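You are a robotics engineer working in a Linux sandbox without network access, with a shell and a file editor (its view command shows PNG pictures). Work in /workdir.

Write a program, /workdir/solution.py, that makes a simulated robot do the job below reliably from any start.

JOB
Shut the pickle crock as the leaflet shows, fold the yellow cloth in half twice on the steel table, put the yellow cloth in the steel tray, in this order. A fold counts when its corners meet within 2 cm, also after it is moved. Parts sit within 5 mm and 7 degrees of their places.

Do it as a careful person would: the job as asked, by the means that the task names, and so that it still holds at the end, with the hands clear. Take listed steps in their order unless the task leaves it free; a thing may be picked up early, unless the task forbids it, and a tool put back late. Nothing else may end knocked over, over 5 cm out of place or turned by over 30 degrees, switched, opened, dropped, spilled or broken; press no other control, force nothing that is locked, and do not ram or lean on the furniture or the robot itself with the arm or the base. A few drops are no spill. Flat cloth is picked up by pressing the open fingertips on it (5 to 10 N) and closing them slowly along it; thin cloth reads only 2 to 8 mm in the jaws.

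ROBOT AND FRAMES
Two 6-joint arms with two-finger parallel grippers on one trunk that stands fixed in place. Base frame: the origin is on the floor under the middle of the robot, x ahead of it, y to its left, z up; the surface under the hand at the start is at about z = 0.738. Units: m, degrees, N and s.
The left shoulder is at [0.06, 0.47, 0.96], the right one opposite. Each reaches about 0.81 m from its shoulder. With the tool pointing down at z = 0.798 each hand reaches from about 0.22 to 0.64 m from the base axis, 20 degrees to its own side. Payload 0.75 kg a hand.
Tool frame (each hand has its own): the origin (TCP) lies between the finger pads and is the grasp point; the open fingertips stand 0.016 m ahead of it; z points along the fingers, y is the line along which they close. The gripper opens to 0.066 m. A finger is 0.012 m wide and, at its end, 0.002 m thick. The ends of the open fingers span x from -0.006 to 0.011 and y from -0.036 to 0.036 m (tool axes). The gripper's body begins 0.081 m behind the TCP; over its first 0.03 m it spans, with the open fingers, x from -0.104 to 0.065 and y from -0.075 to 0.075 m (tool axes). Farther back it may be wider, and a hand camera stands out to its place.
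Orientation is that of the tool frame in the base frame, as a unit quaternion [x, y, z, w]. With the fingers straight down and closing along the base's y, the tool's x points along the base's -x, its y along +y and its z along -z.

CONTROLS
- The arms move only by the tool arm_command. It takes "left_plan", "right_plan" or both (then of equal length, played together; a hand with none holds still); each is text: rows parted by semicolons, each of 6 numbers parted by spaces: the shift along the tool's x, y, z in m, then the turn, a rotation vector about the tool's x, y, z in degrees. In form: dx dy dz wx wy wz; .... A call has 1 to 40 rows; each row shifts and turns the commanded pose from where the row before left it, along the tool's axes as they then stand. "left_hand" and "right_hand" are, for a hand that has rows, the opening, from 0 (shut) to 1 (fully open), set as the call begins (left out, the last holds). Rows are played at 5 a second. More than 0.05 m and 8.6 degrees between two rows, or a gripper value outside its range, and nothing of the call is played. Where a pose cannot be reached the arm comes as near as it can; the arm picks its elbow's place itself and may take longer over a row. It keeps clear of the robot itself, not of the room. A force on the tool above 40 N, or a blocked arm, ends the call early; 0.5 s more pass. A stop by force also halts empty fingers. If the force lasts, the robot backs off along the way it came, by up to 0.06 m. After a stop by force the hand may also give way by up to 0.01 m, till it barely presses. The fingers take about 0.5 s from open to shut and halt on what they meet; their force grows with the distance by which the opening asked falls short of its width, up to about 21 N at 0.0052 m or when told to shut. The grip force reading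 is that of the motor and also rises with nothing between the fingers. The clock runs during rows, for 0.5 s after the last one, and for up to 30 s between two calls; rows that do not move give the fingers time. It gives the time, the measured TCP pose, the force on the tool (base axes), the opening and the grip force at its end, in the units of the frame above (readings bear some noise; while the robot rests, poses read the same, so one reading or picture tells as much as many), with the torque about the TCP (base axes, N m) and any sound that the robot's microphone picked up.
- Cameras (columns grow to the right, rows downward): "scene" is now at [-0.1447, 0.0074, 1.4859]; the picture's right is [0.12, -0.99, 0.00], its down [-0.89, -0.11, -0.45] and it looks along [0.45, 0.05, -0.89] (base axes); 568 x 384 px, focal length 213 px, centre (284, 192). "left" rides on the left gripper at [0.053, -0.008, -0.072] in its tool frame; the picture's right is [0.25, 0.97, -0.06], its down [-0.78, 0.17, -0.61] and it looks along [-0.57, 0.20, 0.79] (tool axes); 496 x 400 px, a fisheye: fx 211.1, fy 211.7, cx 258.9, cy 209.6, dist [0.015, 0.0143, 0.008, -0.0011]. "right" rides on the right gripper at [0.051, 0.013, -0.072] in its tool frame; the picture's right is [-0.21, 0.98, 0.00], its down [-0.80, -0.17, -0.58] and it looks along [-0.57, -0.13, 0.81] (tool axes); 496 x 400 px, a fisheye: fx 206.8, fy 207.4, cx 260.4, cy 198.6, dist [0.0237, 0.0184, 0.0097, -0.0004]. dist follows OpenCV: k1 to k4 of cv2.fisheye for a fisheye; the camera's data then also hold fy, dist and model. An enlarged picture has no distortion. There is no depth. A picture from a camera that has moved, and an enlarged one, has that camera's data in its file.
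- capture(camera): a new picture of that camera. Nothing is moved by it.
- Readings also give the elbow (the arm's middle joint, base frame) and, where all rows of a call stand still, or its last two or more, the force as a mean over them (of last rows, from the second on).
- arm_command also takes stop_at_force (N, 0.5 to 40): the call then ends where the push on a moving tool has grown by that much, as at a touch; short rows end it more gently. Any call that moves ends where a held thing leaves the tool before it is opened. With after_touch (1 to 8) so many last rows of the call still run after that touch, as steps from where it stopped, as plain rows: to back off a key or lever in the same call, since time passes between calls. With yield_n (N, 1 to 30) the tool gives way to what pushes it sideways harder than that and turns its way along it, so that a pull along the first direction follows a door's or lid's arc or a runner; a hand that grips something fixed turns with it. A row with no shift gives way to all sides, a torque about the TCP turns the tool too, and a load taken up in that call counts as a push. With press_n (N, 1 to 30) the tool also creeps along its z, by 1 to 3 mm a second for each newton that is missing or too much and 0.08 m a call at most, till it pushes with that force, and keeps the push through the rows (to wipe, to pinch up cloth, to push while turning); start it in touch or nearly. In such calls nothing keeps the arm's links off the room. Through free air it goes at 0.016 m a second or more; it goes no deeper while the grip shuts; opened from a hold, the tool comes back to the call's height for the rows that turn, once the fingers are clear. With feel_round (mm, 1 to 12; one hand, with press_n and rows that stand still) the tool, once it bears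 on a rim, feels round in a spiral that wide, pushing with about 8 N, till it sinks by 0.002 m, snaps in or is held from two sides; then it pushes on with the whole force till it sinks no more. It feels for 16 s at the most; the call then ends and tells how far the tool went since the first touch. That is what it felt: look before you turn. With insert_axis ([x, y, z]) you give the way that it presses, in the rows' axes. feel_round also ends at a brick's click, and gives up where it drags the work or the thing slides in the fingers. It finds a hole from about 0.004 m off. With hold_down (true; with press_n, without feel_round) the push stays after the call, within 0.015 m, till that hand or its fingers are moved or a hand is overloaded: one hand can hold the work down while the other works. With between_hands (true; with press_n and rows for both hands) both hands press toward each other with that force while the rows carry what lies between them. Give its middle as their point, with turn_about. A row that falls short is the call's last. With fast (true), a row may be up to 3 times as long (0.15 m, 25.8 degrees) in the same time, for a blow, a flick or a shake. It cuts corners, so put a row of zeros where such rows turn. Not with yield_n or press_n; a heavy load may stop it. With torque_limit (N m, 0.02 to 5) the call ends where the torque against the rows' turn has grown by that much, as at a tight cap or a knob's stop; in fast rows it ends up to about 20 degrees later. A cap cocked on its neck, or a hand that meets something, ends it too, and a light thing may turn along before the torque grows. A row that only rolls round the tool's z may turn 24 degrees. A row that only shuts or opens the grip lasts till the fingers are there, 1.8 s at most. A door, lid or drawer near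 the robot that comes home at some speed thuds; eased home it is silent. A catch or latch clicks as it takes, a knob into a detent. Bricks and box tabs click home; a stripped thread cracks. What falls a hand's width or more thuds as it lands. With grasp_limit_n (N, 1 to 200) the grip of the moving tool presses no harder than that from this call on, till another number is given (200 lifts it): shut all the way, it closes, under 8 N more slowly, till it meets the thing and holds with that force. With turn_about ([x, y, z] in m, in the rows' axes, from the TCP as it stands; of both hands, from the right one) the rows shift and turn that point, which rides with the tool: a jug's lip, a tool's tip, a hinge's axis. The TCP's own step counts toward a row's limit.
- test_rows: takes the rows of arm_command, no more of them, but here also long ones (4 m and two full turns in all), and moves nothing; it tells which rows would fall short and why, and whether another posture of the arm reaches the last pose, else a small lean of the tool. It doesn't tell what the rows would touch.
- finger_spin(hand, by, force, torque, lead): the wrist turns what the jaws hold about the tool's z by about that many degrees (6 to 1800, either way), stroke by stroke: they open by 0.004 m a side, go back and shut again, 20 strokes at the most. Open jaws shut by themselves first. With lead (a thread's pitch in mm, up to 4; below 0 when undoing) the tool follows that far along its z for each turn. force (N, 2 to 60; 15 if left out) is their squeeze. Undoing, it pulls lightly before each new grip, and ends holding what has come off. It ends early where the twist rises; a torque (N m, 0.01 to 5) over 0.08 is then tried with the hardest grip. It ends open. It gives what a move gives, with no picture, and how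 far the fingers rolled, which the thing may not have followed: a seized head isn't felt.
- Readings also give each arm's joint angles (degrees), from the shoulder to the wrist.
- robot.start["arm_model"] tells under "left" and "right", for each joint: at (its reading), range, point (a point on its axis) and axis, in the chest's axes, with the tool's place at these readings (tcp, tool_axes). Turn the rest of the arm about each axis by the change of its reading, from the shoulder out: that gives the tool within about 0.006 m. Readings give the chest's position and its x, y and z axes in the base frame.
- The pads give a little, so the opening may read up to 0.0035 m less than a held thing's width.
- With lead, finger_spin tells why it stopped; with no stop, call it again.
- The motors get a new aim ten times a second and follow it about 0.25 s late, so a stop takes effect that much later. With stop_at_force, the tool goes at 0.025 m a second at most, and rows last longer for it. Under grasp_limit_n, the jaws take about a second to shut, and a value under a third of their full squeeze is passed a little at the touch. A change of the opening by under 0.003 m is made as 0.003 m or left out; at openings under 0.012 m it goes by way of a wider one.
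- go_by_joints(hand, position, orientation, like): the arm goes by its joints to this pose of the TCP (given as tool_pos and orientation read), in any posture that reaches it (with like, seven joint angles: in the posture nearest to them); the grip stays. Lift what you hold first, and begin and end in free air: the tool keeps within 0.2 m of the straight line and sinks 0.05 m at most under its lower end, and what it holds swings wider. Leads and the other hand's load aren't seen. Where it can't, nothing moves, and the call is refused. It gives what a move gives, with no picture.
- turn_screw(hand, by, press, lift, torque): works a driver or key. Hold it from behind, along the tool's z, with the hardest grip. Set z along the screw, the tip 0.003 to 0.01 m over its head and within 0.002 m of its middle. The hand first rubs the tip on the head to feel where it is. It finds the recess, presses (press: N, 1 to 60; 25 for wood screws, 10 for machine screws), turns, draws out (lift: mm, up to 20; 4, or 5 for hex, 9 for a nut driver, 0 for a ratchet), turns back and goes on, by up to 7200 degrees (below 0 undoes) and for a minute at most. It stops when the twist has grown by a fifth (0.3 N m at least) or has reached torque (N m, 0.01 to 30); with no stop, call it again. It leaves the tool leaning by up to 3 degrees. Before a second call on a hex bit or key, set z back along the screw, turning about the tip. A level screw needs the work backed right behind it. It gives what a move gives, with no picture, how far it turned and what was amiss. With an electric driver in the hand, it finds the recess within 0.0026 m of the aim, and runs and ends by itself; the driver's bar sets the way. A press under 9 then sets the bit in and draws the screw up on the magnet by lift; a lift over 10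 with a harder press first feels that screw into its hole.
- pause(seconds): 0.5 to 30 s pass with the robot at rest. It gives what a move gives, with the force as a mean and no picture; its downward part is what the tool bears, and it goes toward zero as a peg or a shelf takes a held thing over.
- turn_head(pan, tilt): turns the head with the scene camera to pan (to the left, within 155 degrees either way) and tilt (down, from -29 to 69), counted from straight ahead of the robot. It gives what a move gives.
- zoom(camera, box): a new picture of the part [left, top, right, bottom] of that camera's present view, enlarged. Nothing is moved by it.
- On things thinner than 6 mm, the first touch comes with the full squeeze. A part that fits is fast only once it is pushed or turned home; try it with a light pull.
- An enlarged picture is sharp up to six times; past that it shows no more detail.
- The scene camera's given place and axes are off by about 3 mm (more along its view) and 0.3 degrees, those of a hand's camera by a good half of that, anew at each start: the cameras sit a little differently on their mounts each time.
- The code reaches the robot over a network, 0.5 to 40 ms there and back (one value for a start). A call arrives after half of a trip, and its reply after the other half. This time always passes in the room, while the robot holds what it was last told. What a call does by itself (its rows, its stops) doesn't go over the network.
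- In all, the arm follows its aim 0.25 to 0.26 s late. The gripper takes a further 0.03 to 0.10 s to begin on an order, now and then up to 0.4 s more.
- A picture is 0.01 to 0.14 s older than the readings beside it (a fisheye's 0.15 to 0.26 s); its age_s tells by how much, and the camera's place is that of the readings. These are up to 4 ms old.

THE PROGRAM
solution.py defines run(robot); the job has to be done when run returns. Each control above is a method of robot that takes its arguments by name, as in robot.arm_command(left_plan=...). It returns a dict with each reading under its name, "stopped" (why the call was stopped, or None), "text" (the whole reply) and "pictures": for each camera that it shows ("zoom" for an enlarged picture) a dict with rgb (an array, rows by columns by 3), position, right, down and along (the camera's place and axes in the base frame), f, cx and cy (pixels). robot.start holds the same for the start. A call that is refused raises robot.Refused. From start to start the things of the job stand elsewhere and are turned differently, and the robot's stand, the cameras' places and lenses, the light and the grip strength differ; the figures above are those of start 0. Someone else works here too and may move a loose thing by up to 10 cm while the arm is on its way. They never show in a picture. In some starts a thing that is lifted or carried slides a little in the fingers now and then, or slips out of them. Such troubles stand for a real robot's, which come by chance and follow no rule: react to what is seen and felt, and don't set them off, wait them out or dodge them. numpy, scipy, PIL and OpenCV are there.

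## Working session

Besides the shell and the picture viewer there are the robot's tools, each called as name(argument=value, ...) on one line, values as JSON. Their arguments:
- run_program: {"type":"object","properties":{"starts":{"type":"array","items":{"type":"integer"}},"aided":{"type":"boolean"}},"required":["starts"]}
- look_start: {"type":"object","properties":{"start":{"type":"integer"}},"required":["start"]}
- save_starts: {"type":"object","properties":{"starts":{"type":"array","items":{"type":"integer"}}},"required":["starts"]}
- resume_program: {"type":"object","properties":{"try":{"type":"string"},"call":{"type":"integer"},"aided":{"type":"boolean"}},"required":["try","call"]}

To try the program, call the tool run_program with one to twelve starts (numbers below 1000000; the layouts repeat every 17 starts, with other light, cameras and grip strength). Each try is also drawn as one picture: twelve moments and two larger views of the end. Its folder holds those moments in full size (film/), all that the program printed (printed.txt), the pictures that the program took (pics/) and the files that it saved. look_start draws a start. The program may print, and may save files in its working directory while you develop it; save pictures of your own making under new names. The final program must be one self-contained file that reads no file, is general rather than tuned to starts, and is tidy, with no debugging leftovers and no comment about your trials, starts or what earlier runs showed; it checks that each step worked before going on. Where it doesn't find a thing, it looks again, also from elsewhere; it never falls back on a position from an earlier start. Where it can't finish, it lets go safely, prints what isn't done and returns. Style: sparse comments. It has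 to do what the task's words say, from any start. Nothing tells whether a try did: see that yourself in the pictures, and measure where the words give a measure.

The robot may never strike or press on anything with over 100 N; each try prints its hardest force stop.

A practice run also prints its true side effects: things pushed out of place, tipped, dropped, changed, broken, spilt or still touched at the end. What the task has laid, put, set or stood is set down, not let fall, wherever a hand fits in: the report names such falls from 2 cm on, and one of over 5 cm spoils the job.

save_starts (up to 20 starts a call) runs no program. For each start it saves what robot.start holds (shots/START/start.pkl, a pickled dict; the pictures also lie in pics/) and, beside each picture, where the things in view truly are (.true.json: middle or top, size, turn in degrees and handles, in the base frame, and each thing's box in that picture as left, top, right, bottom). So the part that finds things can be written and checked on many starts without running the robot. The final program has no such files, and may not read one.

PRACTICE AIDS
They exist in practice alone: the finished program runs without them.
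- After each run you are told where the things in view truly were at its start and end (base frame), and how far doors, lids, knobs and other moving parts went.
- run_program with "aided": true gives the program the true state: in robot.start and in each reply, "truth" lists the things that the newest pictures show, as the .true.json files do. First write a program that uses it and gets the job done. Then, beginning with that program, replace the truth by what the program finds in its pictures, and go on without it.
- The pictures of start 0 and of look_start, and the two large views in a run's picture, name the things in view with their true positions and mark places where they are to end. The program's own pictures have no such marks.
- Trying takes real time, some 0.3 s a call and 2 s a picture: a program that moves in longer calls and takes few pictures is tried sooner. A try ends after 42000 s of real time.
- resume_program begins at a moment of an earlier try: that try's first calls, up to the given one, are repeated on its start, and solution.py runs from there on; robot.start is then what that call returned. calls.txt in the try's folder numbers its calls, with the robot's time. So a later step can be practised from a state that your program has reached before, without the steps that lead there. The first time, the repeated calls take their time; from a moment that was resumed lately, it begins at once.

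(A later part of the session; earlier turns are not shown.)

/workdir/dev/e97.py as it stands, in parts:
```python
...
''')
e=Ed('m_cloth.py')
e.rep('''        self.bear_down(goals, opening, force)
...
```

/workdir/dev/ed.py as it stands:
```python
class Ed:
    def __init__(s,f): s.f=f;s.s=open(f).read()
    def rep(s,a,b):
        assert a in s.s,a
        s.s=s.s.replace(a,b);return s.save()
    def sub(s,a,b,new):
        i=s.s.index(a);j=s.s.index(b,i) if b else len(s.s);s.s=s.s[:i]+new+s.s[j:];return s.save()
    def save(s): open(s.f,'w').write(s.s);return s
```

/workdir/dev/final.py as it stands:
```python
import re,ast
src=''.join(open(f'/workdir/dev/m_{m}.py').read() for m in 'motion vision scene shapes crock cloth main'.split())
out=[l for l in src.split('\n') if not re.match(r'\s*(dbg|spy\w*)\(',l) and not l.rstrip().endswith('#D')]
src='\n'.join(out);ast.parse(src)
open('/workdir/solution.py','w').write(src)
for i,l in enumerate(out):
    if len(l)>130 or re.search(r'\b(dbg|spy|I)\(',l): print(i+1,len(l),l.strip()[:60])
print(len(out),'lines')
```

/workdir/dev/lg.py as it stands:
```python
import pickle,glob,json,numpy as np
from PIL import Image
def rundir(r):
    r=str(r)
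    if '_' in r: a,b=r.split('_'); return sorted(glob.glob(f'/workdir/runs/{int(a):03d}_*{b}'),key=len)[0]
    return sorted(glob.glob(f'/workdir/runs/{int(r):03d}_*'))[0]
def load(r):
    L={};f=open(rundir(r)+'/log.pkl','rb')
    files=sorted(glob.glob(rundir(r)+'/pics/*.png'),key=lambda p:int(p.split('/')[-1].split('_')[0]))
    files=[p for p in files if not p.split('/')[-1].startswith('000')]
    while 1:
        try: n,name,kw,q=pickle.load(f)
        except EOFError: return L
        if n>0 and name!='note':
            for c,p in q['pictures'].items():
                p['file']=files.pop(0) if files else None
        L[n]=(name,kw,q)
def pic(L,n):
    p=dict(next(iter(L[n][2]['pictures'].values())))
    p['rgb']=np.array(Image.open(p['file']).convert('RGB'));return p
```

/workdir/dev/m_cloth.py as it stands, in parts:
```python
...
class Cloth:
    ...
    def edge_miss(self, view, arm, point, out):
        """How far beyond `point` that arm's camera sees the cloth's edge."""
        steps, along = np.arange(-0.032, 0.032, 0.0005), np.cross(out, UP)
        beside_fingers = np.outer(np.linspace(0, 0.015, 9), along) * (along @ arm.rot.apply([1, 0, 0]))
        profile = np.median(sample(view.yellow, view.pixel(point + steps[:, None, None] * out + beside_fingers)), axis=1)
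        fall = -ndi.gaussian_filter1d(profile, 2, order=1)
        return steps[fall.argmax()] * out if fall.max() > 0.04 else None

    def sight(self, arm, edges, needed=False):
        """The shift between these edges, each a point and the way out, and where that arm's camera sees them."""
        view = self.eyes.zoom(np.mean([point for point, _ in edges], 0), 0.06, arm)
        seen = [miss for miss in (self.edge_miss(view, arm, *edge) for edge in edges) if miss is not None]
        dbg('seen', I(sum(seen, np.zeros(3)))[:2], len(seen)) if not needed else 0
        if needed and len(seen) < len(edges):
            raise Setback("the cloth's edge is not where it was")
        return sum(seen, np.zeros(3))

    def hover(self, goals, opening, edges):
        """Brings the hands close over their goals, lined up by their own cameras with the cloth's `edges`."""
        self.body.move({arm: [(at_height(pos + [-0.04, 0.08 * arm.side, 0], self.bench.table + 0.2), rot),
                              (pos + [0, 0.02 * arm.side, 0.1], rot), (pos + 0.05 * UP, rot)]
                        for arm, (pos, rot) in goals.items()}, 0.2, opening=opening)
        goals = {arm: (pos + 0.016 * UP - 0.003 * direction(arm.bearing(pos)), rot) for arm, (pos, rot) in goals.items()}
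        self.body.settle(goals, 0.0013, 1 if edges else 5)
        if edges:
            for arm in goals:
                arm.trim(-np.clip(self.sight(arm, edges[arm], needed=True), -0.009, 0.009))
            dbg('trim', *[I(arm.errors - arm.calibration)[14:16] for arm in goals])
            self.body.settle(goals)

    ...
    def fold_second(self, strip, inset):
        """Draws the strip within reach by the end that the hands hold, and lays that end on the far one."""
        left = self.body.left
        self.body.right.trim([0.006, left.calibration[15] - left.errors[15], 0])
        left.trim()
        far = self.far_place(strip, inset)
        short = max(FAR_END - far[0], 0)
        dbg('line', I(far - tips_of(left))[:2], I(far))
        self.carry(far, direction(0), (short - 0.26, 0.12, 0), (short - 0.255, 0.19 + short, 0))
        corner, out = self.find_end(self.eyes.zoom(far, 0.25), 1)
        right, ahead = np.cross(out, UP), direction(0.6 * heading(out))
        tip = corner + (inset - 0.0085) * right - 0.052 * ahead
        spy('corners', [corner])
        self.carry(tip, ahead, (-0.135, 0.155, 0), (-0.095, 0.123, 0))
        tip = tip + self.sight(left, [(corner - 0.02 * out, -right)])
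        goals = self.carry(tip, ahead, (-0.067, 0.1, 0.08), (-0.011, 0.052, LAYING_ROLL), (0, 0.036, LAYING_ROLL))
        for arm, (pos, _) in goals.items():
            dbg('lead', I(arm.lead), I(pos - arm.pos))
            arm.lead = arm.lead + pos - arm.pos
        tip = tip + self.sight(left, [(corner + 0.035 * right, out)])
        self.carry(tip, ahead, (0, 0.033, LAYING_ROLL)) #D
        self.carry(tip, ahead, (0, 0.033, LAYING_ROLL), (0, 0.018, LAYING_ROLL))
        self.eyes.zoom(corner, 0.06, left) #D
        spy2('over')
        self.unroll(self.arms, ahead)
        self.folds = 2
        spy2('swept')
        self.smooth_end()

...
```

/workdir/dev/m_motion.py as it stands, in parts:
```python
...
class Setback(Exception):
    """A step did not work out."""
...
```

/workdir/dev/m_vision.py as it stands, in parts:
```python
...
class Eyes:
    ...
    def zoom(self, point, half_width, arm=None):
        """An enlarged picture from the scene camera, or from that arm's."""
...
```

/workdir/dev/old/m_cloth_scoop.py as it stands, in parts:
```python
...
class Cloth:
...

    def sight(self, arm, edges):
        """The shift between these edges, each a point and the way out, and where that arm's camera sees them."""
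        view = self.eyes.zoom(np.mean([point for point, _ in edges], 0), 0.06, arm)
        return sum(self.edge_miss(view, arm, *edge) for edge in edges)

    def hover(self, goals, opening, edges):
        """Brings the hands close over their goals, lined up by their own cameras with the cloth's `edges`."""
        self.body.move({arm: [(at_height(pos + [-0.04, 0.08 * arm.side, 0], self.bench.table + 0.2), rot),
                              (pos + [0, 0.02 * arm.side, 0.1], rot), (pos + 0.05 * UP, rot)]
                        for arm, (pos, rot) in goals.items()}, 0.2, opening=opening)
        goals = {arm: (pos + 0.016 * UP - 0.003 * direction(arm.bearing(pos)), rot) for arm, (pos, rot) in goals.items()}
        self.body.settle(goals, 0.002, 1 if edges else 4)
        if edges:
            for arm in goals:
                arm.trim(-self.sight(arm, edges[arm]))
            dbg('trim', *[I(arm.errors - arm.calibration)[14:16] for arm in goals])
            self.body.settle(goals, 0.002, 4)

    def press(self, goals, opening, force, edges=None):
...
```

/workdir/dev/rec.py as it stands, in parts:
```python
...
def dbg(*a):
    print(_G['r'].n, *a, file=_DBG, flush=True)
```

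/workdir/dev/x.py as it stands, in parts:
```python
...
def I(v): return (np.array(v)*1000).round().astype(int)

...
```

run_program(starts=[163,164,165,166,167,168,169,170,171,172,173,174], aided=true)

```text
start 163: the program ran to its end; ended at 498 s after 341 calls; force stops 0; side effects: none; picture: runs/120_start163/film.png
truly, at the start (base frame, m): wooden disc middle [0.352, 0.491, 0.768], turned -148.0 degrees; stone ring middle [0.457, 0.341, 0.756], turned -83.0 degrees; stone ring middle [0.591, 0.335, 0.755], turned -127.0 degrees; crock lid middle [0.313, 0.35, 0.768], turned -83.0 degrees; yellow cloth middle [0.447, 0.067, 0.74], its own corners [[0.281, 0.248, 0.74], [0.319, -0.146, 0.744], [0.615, -0.114, 0.74], [0.574, 0.281, 0.741]], 100% lying open; steel table top [0.603, 0.094, 0.74], turned -83.0 degrees; cloth tray top [0.457, -0.294, 0.743], turned -89.0 degrees; crock work board middle [0.411, 0.408, 0.743], turned -83.0 degrees; pickle crock middle [0.508, 0.462, 0.797], turned -83.0 degrees; steel tray middle [0.457, -0.294, 0.75], turned -89.0 degrees
truly, at the end (base frame, m): crock lid middle [0.506, 0.462, 0.86], turned -58.0 degrees; yellow cloth middle [0.448, -0.288, 0.75], its own corners [[0.532, -0.216, 0.746], [0.555, -0.219, 0.749], [0.548, -0.232, 0.756], [0.534, -0.218, 0.744]], 26% lying open; steel table top [0.603, 0.094, 0.74], turned -83.0 degrees; cloth tray top [0.457, -0.294, 0.743], turned -89.0 degrees; pickle crock middle [0.508, 0.462, 0.797], turned -84.0 degrees; crock work board middle [0.411, 0.408, 0.743], turned -83.0 degrees; steel tray middle [0.457, -0.294, 0.75], turned -89.0 degrees
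Trying again: the stone ring has moved

start 164: the program ran to its end; ended at 554 s after 378 calls; force stops 0; side effects: none; picture: runs/120_start164/film.png
truly, at the start (base frame, m): wooden disc middle [0.419, 0.402, 0.776], turned -52.0 degrees; stone ring middle [0.464, 0.201, 0.764], turned -52.0 degrees; stone ring middle [0.698, 0.21, 0.756], turned 47.0 degrees; crock lid middle [0.37, 0.258, 0.776], turned -94.0 degrees; yellow cloth middle [0.448, -0.043, 0.749], its own corners [[0.315, 0.163, 0.749], [0.285, -0.232, 0.752], [0.582, -0.251, 0.749], [0.609, 0.146, 0.749]], 100% lying open; steel table top [0.607, -0.048, 0.748], turned -94.0 degrees; cloth tray top [0.466, -0.378, 0.752], turned -105.0 degrees; crock work board middle [0.477, 0.297, 0.752], turned -94.0 degrees; pickle crock middle [0.583, 0.332, 0.805], turned -94.0 degrees; steel tray middle [0.466, -0.378, 0.759], turned -105.0 degrees
truly, at the end (base frame, m): crock lid middle [0.583, 0.331, 0.868], turned -70.0 degrees; yellow cloth middle [0.456, -0.383, 0.759], its own corners [[0.558, -0.326, 0.754], [0.565, -0.335, 0.756], [0.559, -0.341, 0.764], [0.56, -0.328, 0.753]], 24% lying open; steel table top [0.607, -0.048, 0.748], turned -94.0 degrees; cloth tray top [0.466, -0.378, 0.752], turned -105.0 degrees; steel tray middle [0.466, -0.378, 0.759], turned -105.0 degrees; crock work board middle [0.477, 0.297, 0.752], turned -94.0 degrees; pickle crock middle [0.583, 0.332, 0.805], turned -94.0 degrees

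start 165: the program ran to its end; ended at 557 s after 370 calls; force stops 0; side effects: none; picture: runs/120_start165/film.png
truly, at the start (base frame, m): wooden disc middle [0.475, 0.447, 0.778], turned -96.0 degrees; stone ring middle [0.501, 0.3, 0.766], turned -44.0 degrees; stone ring middle [0.732, 0.301, 0.758], turned 173.0 degrees; crock lid middle [0.385, 0.355, 0.778], turned -96.0 degrees; yellow cloth middle [0.446, 0.055, 0.75], its own corners [[0.313, 0.261, 0.75], [0.285, -0.135, 0.754], [0.582, -0.153, 0.75], [0.607, 0.244, 0.751]], 100% lying open; steel table top [0.61, 0.04, 0.75], turned -96.0 degrees; cloth tray top [0.449, -0.284, 0.754], turned -106.0 degrees; crock work board middle [0.493, 0.39, 0.754], turned -96.0 degrees; steel tray middle [0.449, -0.284, 0.761], turned -106.0 degrees; pickle crock middle [0.6, 0.421, 0.807], turned -96.0 degrees
truly, at the end (base frame, m): crock lid middle [0.6, 0.42, 0.87], turned -81.0 degrees; yellow cloth middle [0.437, -0.285, 0.759], its own corners [[0.547, -0.25, 0.756], [0.55, -0.247, 0.763], [0.545, -0.243, 0.766], [0.547, -0.25, 0.754]], 25% lying open; steel table top [0.61, 0.04, 0.75], turned -96.0 degrees; cloth tray top [0.449, -0.284, 0.754], turned -106.0 degrees; crock work board middle [0.493, 0.39, 0.754], turned -96.0 degrees; pickle crock middle [0.6, 0.421, 0.807], turned -96.0 degrees; steel tray middle [0.449, -0.284, 0.761], turned -106.0 degrees

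start 166: the program ran to its end; ended at 539 s after 363 calls; force stops 0; side effects: none; picture: runs/120_start166/film.png
truly, at the start (base frame, m): wooden disc middle [0.327, 0.364, 0.776], turned 174.0 degrees; stone ring middle [0.47, 0.175, 0.764], turned 171.0 degrees; stone ring middle [0.6, 0.15, 0.756], turned -88.0 degrees; crock lid middle [0.292, 0.224, 0.776], turned -88.0 degrees; yellow cloth middle [0.404, -0.069, 0.748], its own corners [[0.25, 0.122, 0.748], [0.263, -0.275, 0.752], [0.561, -0.261, 0.748], [0.544, 0.136, 0.748]], 100% lying open; steel table top [0.562, -0.053, 0.747], turned -88.0 degrees; cloth tray top [0.453, -0.405, 0.751], turned -96.0 degrees; crock work board middle [0.394, 0.275, 0.751], turned -88.0 degrees; pickle crock middle [0.495, 0.321, 0.805], turned -88.0 degrees; steel tray middle [0.453, -0.405, 0.758], turned -96.0 degrees
truly, at the end (base frame, m): crock lid middle [0.495, 0.321, 0.868], turned -62.0 degrees; yellow cloth middle [0.442, -0.412, 0.758], its own corners [[0.539, -0.35, 0.754], [0.547, -0.347, 0.76], [0.539, -0.355, 0.768], [0.537, -0.347, 0.752]], 25% lying open; steel table top [0.562, -0.053, 0.747], turned -88.0 degrees; cloth tray top [0.453, -0.405, 0.751], turned -96.0 degrees; steel tray middle [0.453, -0.405, 0.758], turned -96.0 degrees; pickle crock middle [0.495, 0.321, 0.805], turned -88.0 degrees; crock work board middle [0.394, 0.275, 0.751], turned -88.0 degrees

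start 167: the program ran to its end; ended at 566 s after 370 calls; force stops 0; side effects: none; picture: runs/120_start167/film.png
truly, at the start (base frame, m): wooden disc middle [0.376, 0.424, 0.762], turned -57.0 degrees; stone ring middle [0.636, 0.227, 0.742], turned 176.0 degrees; stone ring middle [0.467, 0.24, 0.75], turned 176.0 degrees; crock lid middle [0.315, 0.282, 0.762], turned -93.0 degrees; yellow cloth middle [0.383, -0.01, 0.734], its own corners [[0.251, 0.197, 0.734], [0.22, -0.198, 0.738], [0.517, -0.218, 0.734], [0.545, 0.178, 0.735]], 100% lying open; steel table top [0.558, -0.02, 0.734], turned -93.0 degrees; cloth tray top [0.372, -0.345, 0.737], turned -84.0 degrees; pickle crock middle [0.527, 0.359, 0.791], turned -93.0 degrees; crock work board middle [0.422, 0.323, 0.737], turned -93.0 degrees
truly, at the end (base frame, m): crock lid middle [0.526, 0.359, 0.854], turned -66.0 degrees; yellow cloth middle [0.382, -0.351, 0.744], its own corners [[0.459, -0.265, 0.74], [0.465, -0.263, 0.748], [0.456, -0.263, 0.752], [0.461, -0.268, 0.738]], 25% lying open; steel table top [0.558, -0.02, 0.734], turned -93.0 degrees; cloth tray top [0.372, -0.345, 0.737], turned -84.0 degrees; steel tray middle [0.372, -0.345, 0.744], turned -84.0 degrees; pickle crock middle [0.527, 0.359, 0.791], turned -93.0 degrees; crock work board middle [0.422, 0.323, 0.737], turned -93.0 degrees
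Trying again: stopped in row 5 (left hand): the held thing left the tool; the commanded pose is now the measured one

start 168: the program ran to its end; ended at 489 s after 331 calls; force stops 0; side effects: none; picture: runs/120_start168/film.png
truly, at the start (base frame, m): wooden disc middle [0.378, 0.405, 0.765], turned -88.0 degrees; stone ring middle [0.437, 0.264, 0.753], turned -109.0 degrees; stone ring middle [0.518, 0.269, 0.753], turned -73.0 degrees; crock lid middle [0.302, 0.3, 0.765], turned -88.0 degrees; yellow cloth middle [0.397, 0.006, 0.737], its own corners [[0.24, 0.195, 0.737], [0.259, -0.201, 0.741], [0.556, -0.184, 0.737], [0.535, 0.213, 0.738]], 100% lying open; steel table top [0.572, 0.021, 0.736], turned -88.0 degrees; cloth tray top [0.423, -0.313, 0.74], turned -85.0 degrees; pickle crock middle [0.506, 0.396, 0.794], turned -88.0 degrees; crock work board middle [0.404, 0.35, 0.74], turned -88.0 degrees; steel tray middle [0.423, -0.313, 0.747], turned -85.0 degrees; pickle crock leaflet middle [0.732, -0.032, 0.869], turned -85.0 degrees
truly, at the end (base frame, m): crock lid middle [0.505, 0.396, 0.857], turned -62.0 degrees; yellow cloth middle [0.43, -0.319, 0.746], its own corners [[0.504, -0.227, 0.743], [0.507, -0.228, 0.75], [0.497, -0.236, 0.753], [0.507, -0.232, 0.741]], 24% lying open; steel table top [0.572, 0.021, 0.736], turned -88.0 degrees; cloth tray top [0.423, -0.313, 0.74], turned -85.0 degrees; pickle crock middle [0.506, 0.396, 0.794], turned -88.0 degrees; crock work board middle [0.404, 0.35, 0.74], turned -88.0 degrees; steel tray middle [0.423, -0.313, 0.747], turned -85.0 degrees

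start 169: the program ran to its end; ended at 649 s after 421 calls; force stops 0; side effects: none; picture: runs/120_start169/film.png
truly, at the start (base frame, m): wooden disc middle [0.464, 0.429, 0.771], turned -78.0 degrees; stone ring middle [0.56, 0.26, 0.759], turned -91.0 degrees; stone ring middle [0.733, 0.344, 0.751], turned -164.0 degrees; crock lid middle [0.418, 0.288, 0.771], turned -91.0 degrees; yellow cloth middle [0.513, -0.01, 0.743], its own corners [[0.376, 0.194, 0.743], [0.355, -0.202, 0.747], [0.653, -0.215, 0.743], [0.67, 0.183, 0.744]], 100% lying open; steel table top [0.671, -0.006, 0.743], turned -91.0 degrees; cloth tray top [0.503, -0.324, 0.747], turned -89.0 degrees; crock work board middle [0.523, 0.333, 0.747], turned -91.0 degrees; pickle crock middle [0.627, 0.373, 0.8], turned -91.0 degrees; steel tray middle [0.503, -0.324, 0.754], turned -89.0 degrees
truly, at the end (base frame, m): crock lid middle [0.618, 0.371, 0.863], turned -77.0 degrees; yellow cloth middle [0.512, -0.334, 0.752], its own corners [[0.602, -0.258, 0.749], [0.608, -0.264, 0.755], [0.601, -0.27, 0.757], [0.603, -0.259, 0.747]], 24% lying open; steel table top [0.671, -0.006, 0.743], turned -91.0 degrees; cloth tray top [0.503, -0.324, 0.747], turned -89.0 degrees; crock work board middle [0.523, 0.333, 0.747], turned -91.0 degrees; steel tray middle [0.503, -0.324, 0.754], turned -89.0 degrees; pickle crock middle [0.617, 0.371, 0.8], turned -90.0 degrees
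Trying again: the hand cannot get at the stone ring
Trying again: stopped in row 1 (left hand): the held thing left the tool; the commanded pose is now the measured one

start 170: the program ran to its end; ended at 580 s after 386 calls; force stops 0; side effects: none; picture: runs/120_start170/film.png
truly, at the start (base frame, m): wooden disc middle [0.398, 0.345, 0.767], turned -89.0 degrees; stone ring middle [0.528, 0.217, 0.755], turned -78.0 degrees; stone ring middle [0.599, 0.233, 0.752], turned -84.0 degrees; crock lid middle [0.32, 0.242, 0.767], turned -89.0 degrees; yellow cloth middle [0.428, -0.04, 0.739], its own corners [[0.29, 0.163, 0.739], [0.27, -0.233, 0.743], [0.568, -0.244, 0.739], [0.584, 0.153, 0.739]], 100% lying open; steel table top [0.585, -0.041, 0.738], turned -89.0 degrees; cloth tray top [0.464, -0.397, 0.742], turned -103.0 degrees; crock work board middle [0.423, 0.291, 0.742], turned -89.0 degrees; pickle crock middle [0.525, 0.335, 0.796], turned -89.0 degrees; steel tray middle [0.464, -0.397, 0.749], turned -103.0 degrees
truly, at the end (base frame, m): crock lid middle [0.526, 0.334, 0.859], turned -64.0 degrees; yellow cloth middle [0.444, -0.401, 0.748], its own corners [[0.538, -0.34, 0.744], [0.556, -0.344, 0.749], [0.546, -0.351, 0.751], [0.54, -0.343, 0.743]], 24% lying open; steel table top [0.585, -0.041, 0.738], turned -89.0 degrees; cloth tray top [0.464, -0.397, 0.742], turned -103.0 degrees; steel tray middle [0.464, -0.397, 0.749], turned -103.0 degrees; pickle crock middle [0.526, 0.335, 0.796], turned -89.0 degrees; crock work board middle [0.423, 0.291, 0.742], turned -89.0 degrees

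start 171: the program ran to its end; ended at 603 s after 403 calls; force stops 0; side effects: none; picture: runs/120_start171/film.png
truly, at the start (base frame, m): wooden disc middle [0.422, 0.33, 0.776], turned -90.0 degrees; stone ring middle [0.445, 0.195, 0.764], turned -114.0 degrees; stone ring middle [0.554, 0.188, 0.764], turned -104.0 degrees; crock lid middle [0.342, 0.228, 0.776], turned -90.0 degrees; yellow cloth middle [0.468, -0.052, 0.749], its own corners [[0.306, 0.135, 0.748], [0.509, -0.113, 0.749], [0.602, -0.261, 0.748], [0.603, 0.138, 0.749]], 84% lying open; steel table top [0.6, -0.061, 0.747], turned -90.0 degrees; cloth tray top [0.442, -0.417, 0.751], turned -91.0 degrees; crock work board middle [0.446, 0.274, 0.751], turned -90.0 degrees; steel tray middle [0.442, -0.417, 0.758], turned -91.0 degrees; pickle crock middle [0.549, 0.316, 0.805], turned -90.0 degrees
truly, at the end (base frame, m): crock lid middle [0.55, 0.315, 0.868], turned -66.0 degrees; yellow cloth middle [0.448, -0.433, 0.758], its own corners [[0.544, -0.367, 0.754], [0.54, -0.371, 0.756], [0.541, -0.369, 0.769], [0.543, -0.366, 0.752]], 25% lying open; steel table top [0.6, -0.061, 0.747], turned -90.0 degrees; cloth tray top [0.442, -0.417, 0.751], turned -91.0 degrees; steel tray middle [0.442, -0.417, 0.758], turned -91.0 degrees; pickle crock middle [0.549, 0.316, 0.805], turned -90.0 degrees; crock work board middle [0.446, 0.274, 0.751], turned -90.0 degrees
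Trying again: the fingers have missed the cloth

start 172: the program ran to its end; ended at 667 s after 438 calls; force stops 0; side effects: none; picture: runs/120_start172/film.png
truly, at the start (base frame, m): wooden disc middle [0.351, 0.365, 0.764], turned -114.0 degrees; stone ring middle [0.422, 0.167, 0.752], turned -15.0 degrees; stone ring middle [0.685, 0.167, 0.744], turned 126.0 degrees; crock lid middle [0.323, 0.223, 0.764], turned -92.0 degrees; yellow cloth middle [0.417, -0.063, 0.739], its own corners [[0.287, 0.134, 0.737], [0.271, -0.264, 0.74], [0.393, -0.135, 0.738], [0.582, 0.124, 0.737]], 87% lying open; steel table top [0.57, -0.075, 0.736], turned -92.0 degrees; cloth tray top [0.421, -0.4, 0.74], turned -85.0 degrees; crock work board middle [0.429, 0.266, 0.74], turned -92.0 degrees; pickle crock middle [0.533, 0.303, 0.793], turned -92.0 degrees
truly, at the end (base frame, m): crock lid middle [0.533, 0.303, 0.856], turned -66.0 degrees; yellow cloth middle [0.43, -0.402, 0.747], its own corners [[0.504, -0.305, 0.743], [0.521, -0.337, 0.756], [0.507, -0.35, 0.757], [0.505, -0.305, 0.741]], 26% lying open; steel table top [0.57, -0.075, 0.736], turned -92.0 degrees; cloth tray top [0.421, -0.4, 0.74], turned -85.0 degrees; steel tray middle [0.421, -0.4, 0.747], turned -85.0 degrees; pickle crock middle [0.533, 0.303, 0.793], turned -92.0 degrees; crock work board middle [0.429, 0.266, 0.74], turned -92.0 degrees
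Trying again: the fingers have missed the cloth

start 173: the program ran to its end; ended at 569 s after 386 calls; force stops 0; side effects: none; picture: runs/120_start173/film.png
truly, at the start (base frame, m): wooden disc middle [0.399, 0.475, 0.763], turned 176.0 degrees; stone ring middle [0.506, 0.306, 0.751], turned -91.0 degrees; stone ring middle [0.57, 0.291, 0.751], turned -165.0 degrees; crock lid middle [0.355, 0.323, 0.763], turned -85.0 degrees; yellow cloth middle [0.515, 0.042, 0.735], its own corners [[0.35, 0.224, 0.735], [0.387, -0.171, 0.739], [0.683, -0.14, 0.735], [0.644, 0.255, 0.736]], 100% lying open; steel table top [0.637, 0.058, 0.735], turned -85.0 degrees; cloth tray top [0.548, -0.274, 0.739], turned -81.0 degrees; crock work board middle [0.454, 0.379, 0.739], turned -85.0 degrees; pickle crock middle [0.553, 0.43, 0.792], turned -85.0 degrees
truly, at the end (base frame, m): crock lid middle [0.553, 0.43, 0.855], turned -63.0 degrees; yellow cloth middle [0.56, -0.27, 0.746], its own corners [[0.638, -0.19, 0.741], [0.639, -0.193, 0.749], [0.637, -0.188, 0.751], [0.64, -0.188, 0.739]], 23% lying open; steel table top [0.637, 0.058, 0.735], turned -85.0 degrees; cloth tray top [0.548, -0.274, 0.739], turned -81.0 degrees; pickle crock middle [0.553, 0.43, 0.792], turned -85.0 degrees; crock work board middle [0.454, 0.379, 0.739], turned -85.0 degrees
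Trying again: the stone ring has moved

start 174: the program ran to its end; ended at 617 s after 395 calls; force stops 0; side effects: none; picture: runs/120_start174/film.png
truly, at the start (base frame, m): wooden disc middle [0.449, 0.383, 0.765], turned -85.0 degrees; stone ring middle [0.465, 0.249, 0.753], turned 122.0 degrees; stone ring middle [0.652, 0.248, 0.751], turned 105.0 degrees; crock lid middle [0.379, 0.274, 0.765], turned -85.0 degrees; yellow cloth middle [0.555, -0.011, 0.737], its own corners [[0.394, 0.175, 0.737], [0.422, -0.221, 0.741], [0.719, -0.196, 0.737], [0.687, 0.2, 0.737]], 100% lying open; steel table top [0.664, 0.012, 0.736], turned -85.0 degrees; cloth tray top [0.581, -0.352, 0.74], turned -100.0 degrees; crock work board middle [0.478, 0.33, 0.74], turned -85.0 degrees; pickle crock middle [0.576, 0.382, 0.794], turned -85.0 degrees
truly, at the end (base frame, m): crock lid middle [0.577, 0.381, 0.857], turned -62.0 degrees; yellow cloth middle [0.573, -0.346, 0.747], its own corners [[0.676, -0.297, 0.742], [0.688, -0.297, 0.747], [0.677, -0.304, 0.753], [0.676, -0.301, 0.741]], 25% lying open; steel table top [0.664, 0.012, 0.736], turned -85.0 degrees; cloth tray top [0.581, -0.352, 0.74], turned -100.0 degrees; pickle crock middle [0.577, 0.382, 0.794], turned -85.0 degrees; crock work board middle [0.478, 0.33, 0.74], turned -85.0 degrees; steel tray middle [0.581, -0.352, 0.747], turned -100.0 degrees
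Trying again: the stone ring is not well in the fingers
```

```bash
cd /workdir/dev && ./d4 120; python a91.py 120
```

```text
163 L10 [2.8 4.] T[-47 -28 22] |281 [4 -7] [15 -7] [23 2] z12 =23 [7.7] |341 [2 -2] [16 -16] [23 -3] z17 =25
164 L11 [2.9 3.8] T[-45 -18 19] |305 [3 -3] [3 -11] [9 -8] z9 =13 [6.2] |378 [2 -2] [1 -15] [7 -9] z16 =18
165 L12 [4.9 4.7] T[-49 -20 22] |308 [1 -5] [-1 4] [4 5] z13 =16 [11.] |370 [0 0] [-2 7] [3 3] z16 =14
166 L13 [3.2 11.5] T[-46 -21 20] |293 [3 -5] [2 -1] [9 6] z17 =17 [6.2] |363 [-2 3] [0 -5] [8 3] z21 =18
167 L14 [4.6 3.6] T[-47 -26 19] |304 [2 -3] [-1 -9] [8 0] z15 =16 [4.8] |370 [2 -3] [-3 2] [6 2] z19 =16
168 L15 [2.4 4.4] T[-49 -23 21] |270 [1 -10] [-13 -2] [1 1] z12 =20 [5.2] |331 [3 -5] [-7 -9] [3 -1] z17 =16
169 L16 J10.8 [4.4 4.] T[-49 -19 21] |358 [2 -4] [0 -13] [7 -8] z11 =16 [4.4] |421 [1 -1] [-1 -12] [6 -6] z14 =15
170 L0 [4.3 2.8] T[-43 -24 20] |316 [3 -3] [12 -10] [18 1] z9 =19 [4.7] |386 [2 -3] [8 -11] [18 -4] z13 =19
171 L1 flap [0.] !the fingers have missed the cloth flap [2.1] [2.1 2.1] [3.8 10.1] T[-48 -18 21] |345 [-1 -3] [-7 3] [-5 3] z17 =18 [3.8] |403 [-1 1] [-3 -2] [-4 -4] z22 =17
172 L2 flap [0.] !the fingers have missed the cloth flap [2.] [2. 2.] [3.2 4.] T[-43 -54 20] |372 [1 -4] [-1 -39] [20 -32] z14 =41 [3.1] |438 [1 0] [3 -45] [17 -32] z21 =48
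173 L3 J9.4 J8.6 J6.5 [4.4 4.4] T[-53 -15 20] |326 [2 -4] [-2 2] [0 -1] z11 =13 [4.4] |386 [2 2] [-1 2] [1 -3] z16 =12
174 L4 [3.2 4.6] T[-47 -17 20] |324 [4 -7] [7 -3] [12 9] z12 =18 [7.] |395 [0 -4] [1 -7] [12 0] z17 =14
12 [12. 14. 14. 15. 16. 16. 17. 18. 18. 19. 25. 48.]
3 [ 1.  -1.3 -1.7] [1.5 2.4 0.4]
1 [ 7.5 -2.   5.4] [7.3 3.6 2.1]
2 [ 0.8 -6.  10.6] [5.9 7.2 2.2]
-3 [65.8 66.  62.1 56. ]
0 [74.7 74.2 69.4 62.6]
3 [78.6 77.  71.6 64.7]
6 [76.2 74.3 68.6 60.9]
```

```bash
cd /workdir/dev; sed -n '/CROCK/,$p' ../runs/120_start172/dbg.txt; ls ../runs/120_start172/pics | tail -40 | grep png | tr '\n' ' '; cat show.py; grep -n "def spy" -A12 x.py | head -80
```

```text
160 CROCK 0
163 look [426 -70] [300 392] -1.2 [  5 103   1   4]
164 state [285 131   1] [295 -10   1] [ 106 -269    2] [ -16 -398    4] 0
164 flap [ 400 -131] [ 391 -138]
174 press 4 z2 r-0
181 pinch [0.] [13]
181 SETBACK the fingers have missed the cloth
187 look [430 -71] [297 390] -0.0 [  6 105   1   5]
188 state [285 126   1] [294  -5   1] [ 113 -269    3] [  -6 -397    6] 0
188 flap [ 402 -131] [ 398 -143]
194 press 2 z2 r-0
202 pinch [2.] [14]
204 dragged 3
215 look [444 -87] [295 394] 3.0 [ 3 20  2  2]
216 flat [288 103   1] [294  15   1] [ 265 -346   35] [  16 -396    6]
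227 flat [287 106   1] [294  15   1] [ 304 -372    9] [  19 -397    6]
230 look [444 -85] [297 391] 3.4 [3 1 2 5]
231 state [287 106   1] [294  15   1] [ 304 -372    9] [  19 -397    6] 0
246 press 9 z-0 r0 z-0 r-1
256 pinch [2. 2.] [ 8 14]
258 hang [259 108  42] [ 2  4 43] [  19 -386   54] [  -9 -395   46] 0
265 look [399 -83] [156 395] -2.7 [4 2 1 5]
266 state [332 116   2] [10  4  1] [  -3 -390    1] [ -18 -395    6] 1
284 look [474 -12] [414 148] -3.1 [4 1 1 8]
285 state [628  48  63] [ 2 -5 60] [-357    3    1] [-363   17    6] 1
285 end -10 -8
286 corners [-4 15]
290 trim [-1  3] [4 0]
301 press 8 z3 r-1 z0 r0
303 STOP stopped in row 1 (left hand): the held thing left the tool; the commanded pose is now the measured one
312 pinch [3.2 4. ] [19 19]
314 lifted sp 106 [-2  2 -3] [-3 15  9] [3.2 4. ]
315 line [209 -14] [520  26 735]
318 corners [  2 -29]
320 seen [0 0] 0
321 lead [0 0 0] [7 1 1]
321 lead [0 0 0] [ 5 -1  2]
322 seen [6 2] 1
326 over 11 T [-43 -54  20] [ 2 -5  1] [-45 -50  16] [-50 -36  28]
334 swept 12 T [-13 -49  55] [ 1 -4  1] [-21 -48  22] [  4 -35  22]
351 iron [ 1 -4] [-11 -46] [ 18 -32] [ 3 18 22  1] 0.27 max 47 51 2
371 look [419   0] [197 160] 10.2 [ 3  7 26  9]
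372 state [483 102   3] [ 1 -4  1] [ -1 -39  14] [ 20 -32  16] 2
372 FOLD2 [ 1 -4] [ -1 -39] [ 20 -32] [ 3 16 14  1] 0.27 max 39 41
377 out 390 0.74
377 look [419   0] [197 160] 10.2 [ 3  7 26  9]
392 press 12 z-0 r0
400 out 210 0.77
400 look [ 394 -182] [197 162] 5.7 [ 4  7 25  9]
400 slid [ 1 -5] [ -5 -39] [ 17 -34] [ 3 16 14  1] 0.27 max 39 41 [-3  7] 1
403 trim [0 1]
412 press 8 z-3 r-3
420 STOP stopped in row 1 (right hand): the held thing left the tool; the commanded pose is now the measured one
424 STOP stopped in row 1 (right hand): the held thing left the tool; the commanded pose is now the measured one
427 pinch [3.1] [14]
428 grasp [ 474 -113    3] [ 0 -5  1] [ -9 -39  15] [ 12 -33  16]
430 lag [3 4 3]
438 out -12 0.71
438 TRAY [1 0] [  3 -45] [ 17 -32] [ 7 20 21  5] 0.26 max 45 48 [ 9 -2] 0
397_zoom.png 398_zoom.png 415_zoom.png 416_zoom.png 417_zoom.png 419_zoom.png 420_zoom.png 421_zoom.png 422_zoom.png 444_zoom.png 445_zoom.png 446_zoom.png 447_zoom.png 450_zoom.png 476_zoom.png 477_zoom.png 483_zoom.png 484_zoom.png 485_zoom.png 486_zoom.png import sys
from lg import *; from mont import mont
# show.py cols scale run:n,n,n run:n..  (n may be a-b)
F=[]
for a in sys.argv[3:]:
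    r,ns=a.split(':');L=load(r)
    for n in ns.split(','):
        lo,hi=(n.split('-')*2)[:2]
        F+=[next(iter(L[k][2]['pictures'].values()))['file'] for k in range(int(lo),int(hi)+1) if k in L and L[k][2]['pictures']]
mont(F,'/workdir/v/a.png',int(sys.argv[1]),float(sys.argv[2]))
20:def spy_miss(tag,*a): _G['x'].miss(tag,[(3,0),(2,0),(1,0)],*a)
21:def spy(tag,*a):
22-    x=_G['x'];W=np.array([q.width*1000 for q in x.b.arms]);C=x.look()
23-    if tag=='corners': dbg(tag,*[I(c-C[np.argmin(length(C-c)+3*(C[:,2]-x.z))])[:2] for c in a[0]])
24-    else: dbg(tag,I(C[0]-[0,0,x.z]),*I(C[[3,2,1]]-level(C[0])-[0,0,x.z]),*a)
25-def run(robot):
26-    try: main(X(robot))
27-    except Exception as e: dbg(" < ".join(f"{f.name}:{f.lineno}" for f in traceback.extract_tb(e.__traceback__)[::-1]),repr(e)[:150])
28-def I(v): return (np.array(v)*1000).round().astype(int)
29-
30-def _true(name,near):
31-    x=_G['x'];c=[t for t in x.r.last.get('truth') or [] if t['name']==name] or [x.r.T[name]]
32-    return min(c,key=lambda t:length(t['centre']+x.off-near))
33:def spy_thing(tag,th,share,*a):
34-    t=_true(th.shape.name,th.foot);dbg(tag,th.shape.name[-4:],I(th.at(th.shape.height/2)-t['centre']-_G['x'].off),'tilt',np.degrees(th.axis[:2]),t['tilt'],round(share,2),*a)
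35:def spy_grasp(th,e): dbg('grasp',I(e))
36:def spy_over(h,e):
37-    x=_G['x'];a=x.b.left;x.B.eyes.capture('left');t=_true(h.shape.name,a.pos);c=_true('pickle crock',a.pos)
38-    dbg('over',I(e),'true',I(np.subtract(t['centre'],c['centre'])-[0,0,.0495+h.shape.height/2]),t['tilt'])
39-
40:def spy2(tag,*a):
41-    x=_G['x'];C=x.look();l,r=x.b.arms;u=unit(level(r.rot.apply([0,1,0])));u*=np.sign(u[0]);A=np.array([u,np.cross(UP,u),UP]).T;T=tips_of(l)
42-    if tag in('lifted','drawn'): dbg(tag,'sp',I(length(T-tips_of(r))),*I((C[[2,1]]-T)@A),np.array([l.width,r.width])*1000)
43-    else: o=at_height(C[0],x.z);dbg(tag,round(np.degrees(heading(u))),'T',I((T-o)@A),*I((C[[3,2,1]]-o)@A),*a)
44-    return length(C[2]-C[1])<.022 and C[2,2]-x.z>.02
```

```bash
cd /workdir/dev && python show.py 3 0.6 120_start172:284,318,320,322,325,371
```

```text
(no output)
```

View /workdir/v/a.png

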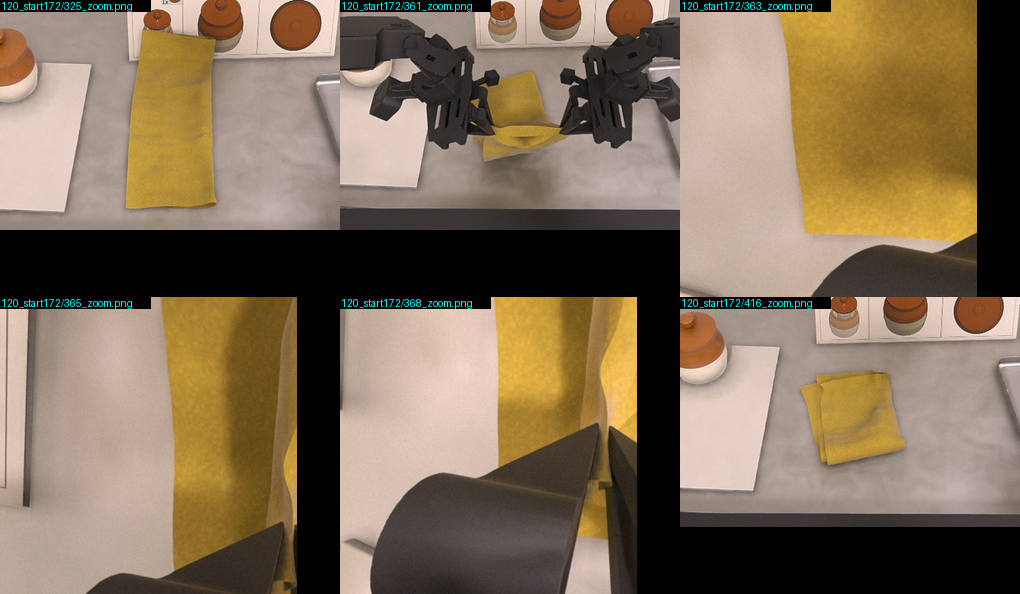

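```bash
cd /workdir/dev; for s in 163 164 165 166 167 168 169 170 171 173 174; do echo "== $s"; sed -n '/CROCK/,$p' ../runs/120_start$s/dbg.txt | grep -E "corners|lifted|seen|over|swept|iron" | cut -d' ' -f2- | tr -s ' ' | tr '\n' ';'; echo; done
```

```text
== 163
corners [1 5];lifted sp 102 [-5 10 -2] [-12 15 6] [2.8 3.7];corners [2 7];seen [ 1 -7] 1;seen [-3 0] 1;over 3 T [-47 -28 22] [ 4 -7 2] [-49 -12 21] [-57 -6 26];swept 3 T [-20 -22 56] [ 5 -7 2] [ 1 -11 17] [18 -1 16];iron [ 4 -7] [ 9 -9] [21 1] [ 3 11 8 1] 0.26 max 21 22 2;
== 164
corners [-1 5];lifted sp 102 [1 4 6] [ 0 3 16] [2.9 3.8];corners [2 4];seen [ 0 -2] 1;seen [2 0] 1;over 1 T [-45 -18 19] [ 3 -2 1] [-50 -13 25] [-53 -14 34];swept 1 T [-12 -12 55] [ 3 -2 1] [ -9 -12 11] [ 4 -11 15];iron [ 3 -2] [ 1 -12] [ 9 -9] [ 2 3 10 1] 0.25 max 13 14 2;
== 165
corners [1 2];lifted sp 105 [-2 16 -4] [-10 17 3] [4.7 4.7];corners [6 5];seen [ 0 -4] 1;seen [-1 0] 1;over 0 T [-49 -20 22] [ 2 -5 0] [-51 0 17] [-60 1 22];swept 1 T [-23 -16 58] [ 1 -5 0] [-14 1 23] [-1 4 18];iron [ 1 -4] [-2 4] [5 4] [ 2 9 14 0] 0.26 max 9 16 2;
== 166
corners [-2 3];lifted sp 109 [-1 11 4] [-8 15 3] [ 3.2 11.5];corners [2 5];seen [ 0 -5] 1;seen [1 0] 1;over 2 T [-46 -21 20] [ 3 -4 1] [-50 -5 24] [-57 -1 21];swept 2 T [-19 -18 55] [ 3 -4 1] [-10 -1 11] [ 0 5 20];iron [ 2 -5] [1 0] [9 5] [ 2 8 14 1] 0.26 max 12 14 2;
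== 167
corners [-1 4];lifted sp 101 [-3 13 -2] [-8 18 5] [4.6 3.8];corners [2 4];seen [ 1 -10] 1;seen [2 0] 1;over 3 T [-47 -26 19] [ 2 -4 1] [-50 -5 16] [-57 0 22];swept 3 T [-14 -21 56] [ 2 -3 1] [-13 -13 22] [ 4 -1 16];iron [ 1 -3] [ -5 -12] [ 6 -1] [ 3 14 18 1] 0.26 max 16 20 2;
== 168
corners [-2 8];lifted sp 98 [-13 2 -4] [-7 17 2] [2.4 4.4];corners [ 2 -1];seen [ 0 -3] 1;seen [1 0] 1;over 1 T [-49 -23 21] [ 2 -10 1] [-64 -19 17] [-58 -3 21];swept 1 T [-14 -14 55] [ 2 -10 1] [-39 -18 26] [-8 -1 23];iron [ 1 -10] [-16 -6] [1 0] [ 3 10 14 1] 0.26 max 18 22 2;
== 169
corners [-1 7];lifted sp 105 [ 0 5 -4] [-1 13 -2] [4.4 4. ];corners [3 6];seen [ 0 -4] 1;seen [-2 0] 1;over 1 T [-49 -19 21] [ 2 -4 0] [-50 -12 17] [-52 -4 20];swept 2 T [-13 -10 59] [ 2 -4 0] [-17 -15 22] [ 4 -9 13];iron [ 2 -4] [ -1 -17] [ 6 -9] [ 1 10 12 0] 0.26 max 17 20 2;
== 170
corners [-1 1];lifted sp 104 [-3 12 -3] [-7 16 1] [4.3 2.8];corners [4 3];seen [ 1 -8] 1;seen [1 0] 1;over 3 T [-43 -24 20] [ 3 -3 1] [-48 -11 11] [-51 -1 16];swept 3 T [-12 -20 56] [ 3 -2 1] [ -7 -12 19] [10 -1 20];iron [ 3 -3] [ 8 -8] [19 2] [2 7 7 1] 0.26 max 19 20 2;
== 171
corners [2 0];lifted sp 103 [-4 18 -4] [-3 8 14] [ 3.8 10.1];corners [4 4];seen [ 1 -5] 1;seen [3 0] 1;over 3 T [-48 -18 21] [-1 -3 1] [-55 3 16] [-57 -7 34];swept 4 T [-16 -8 56] [-1 -2 1] [-19 1 27] [-7 -3 6];iron [-1 -3] [-9 2] [-6 2] [ 3 4 18 1] 0.26 max 9 19 2;
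== 173
corners [-1 7];lifted sp 109 [ 0 11 -1] [-1 12 5] [4.4 4.4];corners [2 6];seen [ 0 -2] 1;seen [0 0] 1;over 2 T [-53 -15 20] [ 2 -5 0] [-54 -2 17] [-57 -1 23];swept 2 T [-23 -13 59] [ 2 -5 0] [-22 -2 21] [-8 -1 16];iron [ 2 -5] [-5 -2] [-2 -1] [ 2 11 14 0] 0.26 max 8 16 2;
== 174
corners [1 6];lifted sp 103 [-3 12 -1] [-9 17 8] [3.2 4.4];corners [ 3 10];seen [ 0 -2] 1;seen [-4 0] 1;over 3 T [-47 -17 20] [ 4 -8 1] [-48 -3 17] [-57 3 25];swept 3 T [-21 -13 59] [ 4 -7 1] [-11 -1 17] [ 6 8 17];iron [ 4 -7] [ 3 -4] [11 8] [ 3 9 13 1] 0.27 max 17 18 1;
```

```bash
cd /workdir/dev && python - <<'E'
from ed import Ed
e=Ed('m_cloth.py')
e.rep("(inset - 0.0085) * right - 0.052 * ahead","(inset - 0.01) * right - 0.054 * ahead")
e.sub("    def sight(self","    def hover(",'''    def sight(self, arm, edges):
        """The shift between these edges, each a point and the way out, and where that arm's camera sees them."""
        view = self.eyes.zoom(np.mean([point for point, _ in edges], 0), 0.06, arm)
        misses = [self.edge_miss(view, arm, *edge) for edge in edges]
        if any(miss is None for miss in misses):
            raise Setback("the cloth's edge is not where it was")
        return sum(misses)

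    def sight_hidden(self, arm, point, out):
        """The same for an edge that the hands may have hidden from the scene camera, so that it lies farther out."""
        for farther in (0 * out, 0.03 * out):
            miss = self.edge_miss(self.eyes.zoom(point + farther, 0.06, arm), arm, point + farther, out)
            dbg('seen', None if miss is None else I(miss + farther)[:2])
            if miss is not None:
                return miss + farther
        return np.zeros(3)

''')
e.rep("self.sight(arm, edges[arm], needed=True)","self.sight(arm, edges[arm])")
e.rep("self.sight(left, [(corner - 0.02 * out, -right)])","self.sight_hidden(left, corner - 0.02 * out, -right)")
e.rep("self.sight(left, [(corner + 0.035 * right, out)])","self.sight_hidden(left, corner + 0.035 * right, out)")
E
python final.py; python lint.py
```

```text
1449 lines
```

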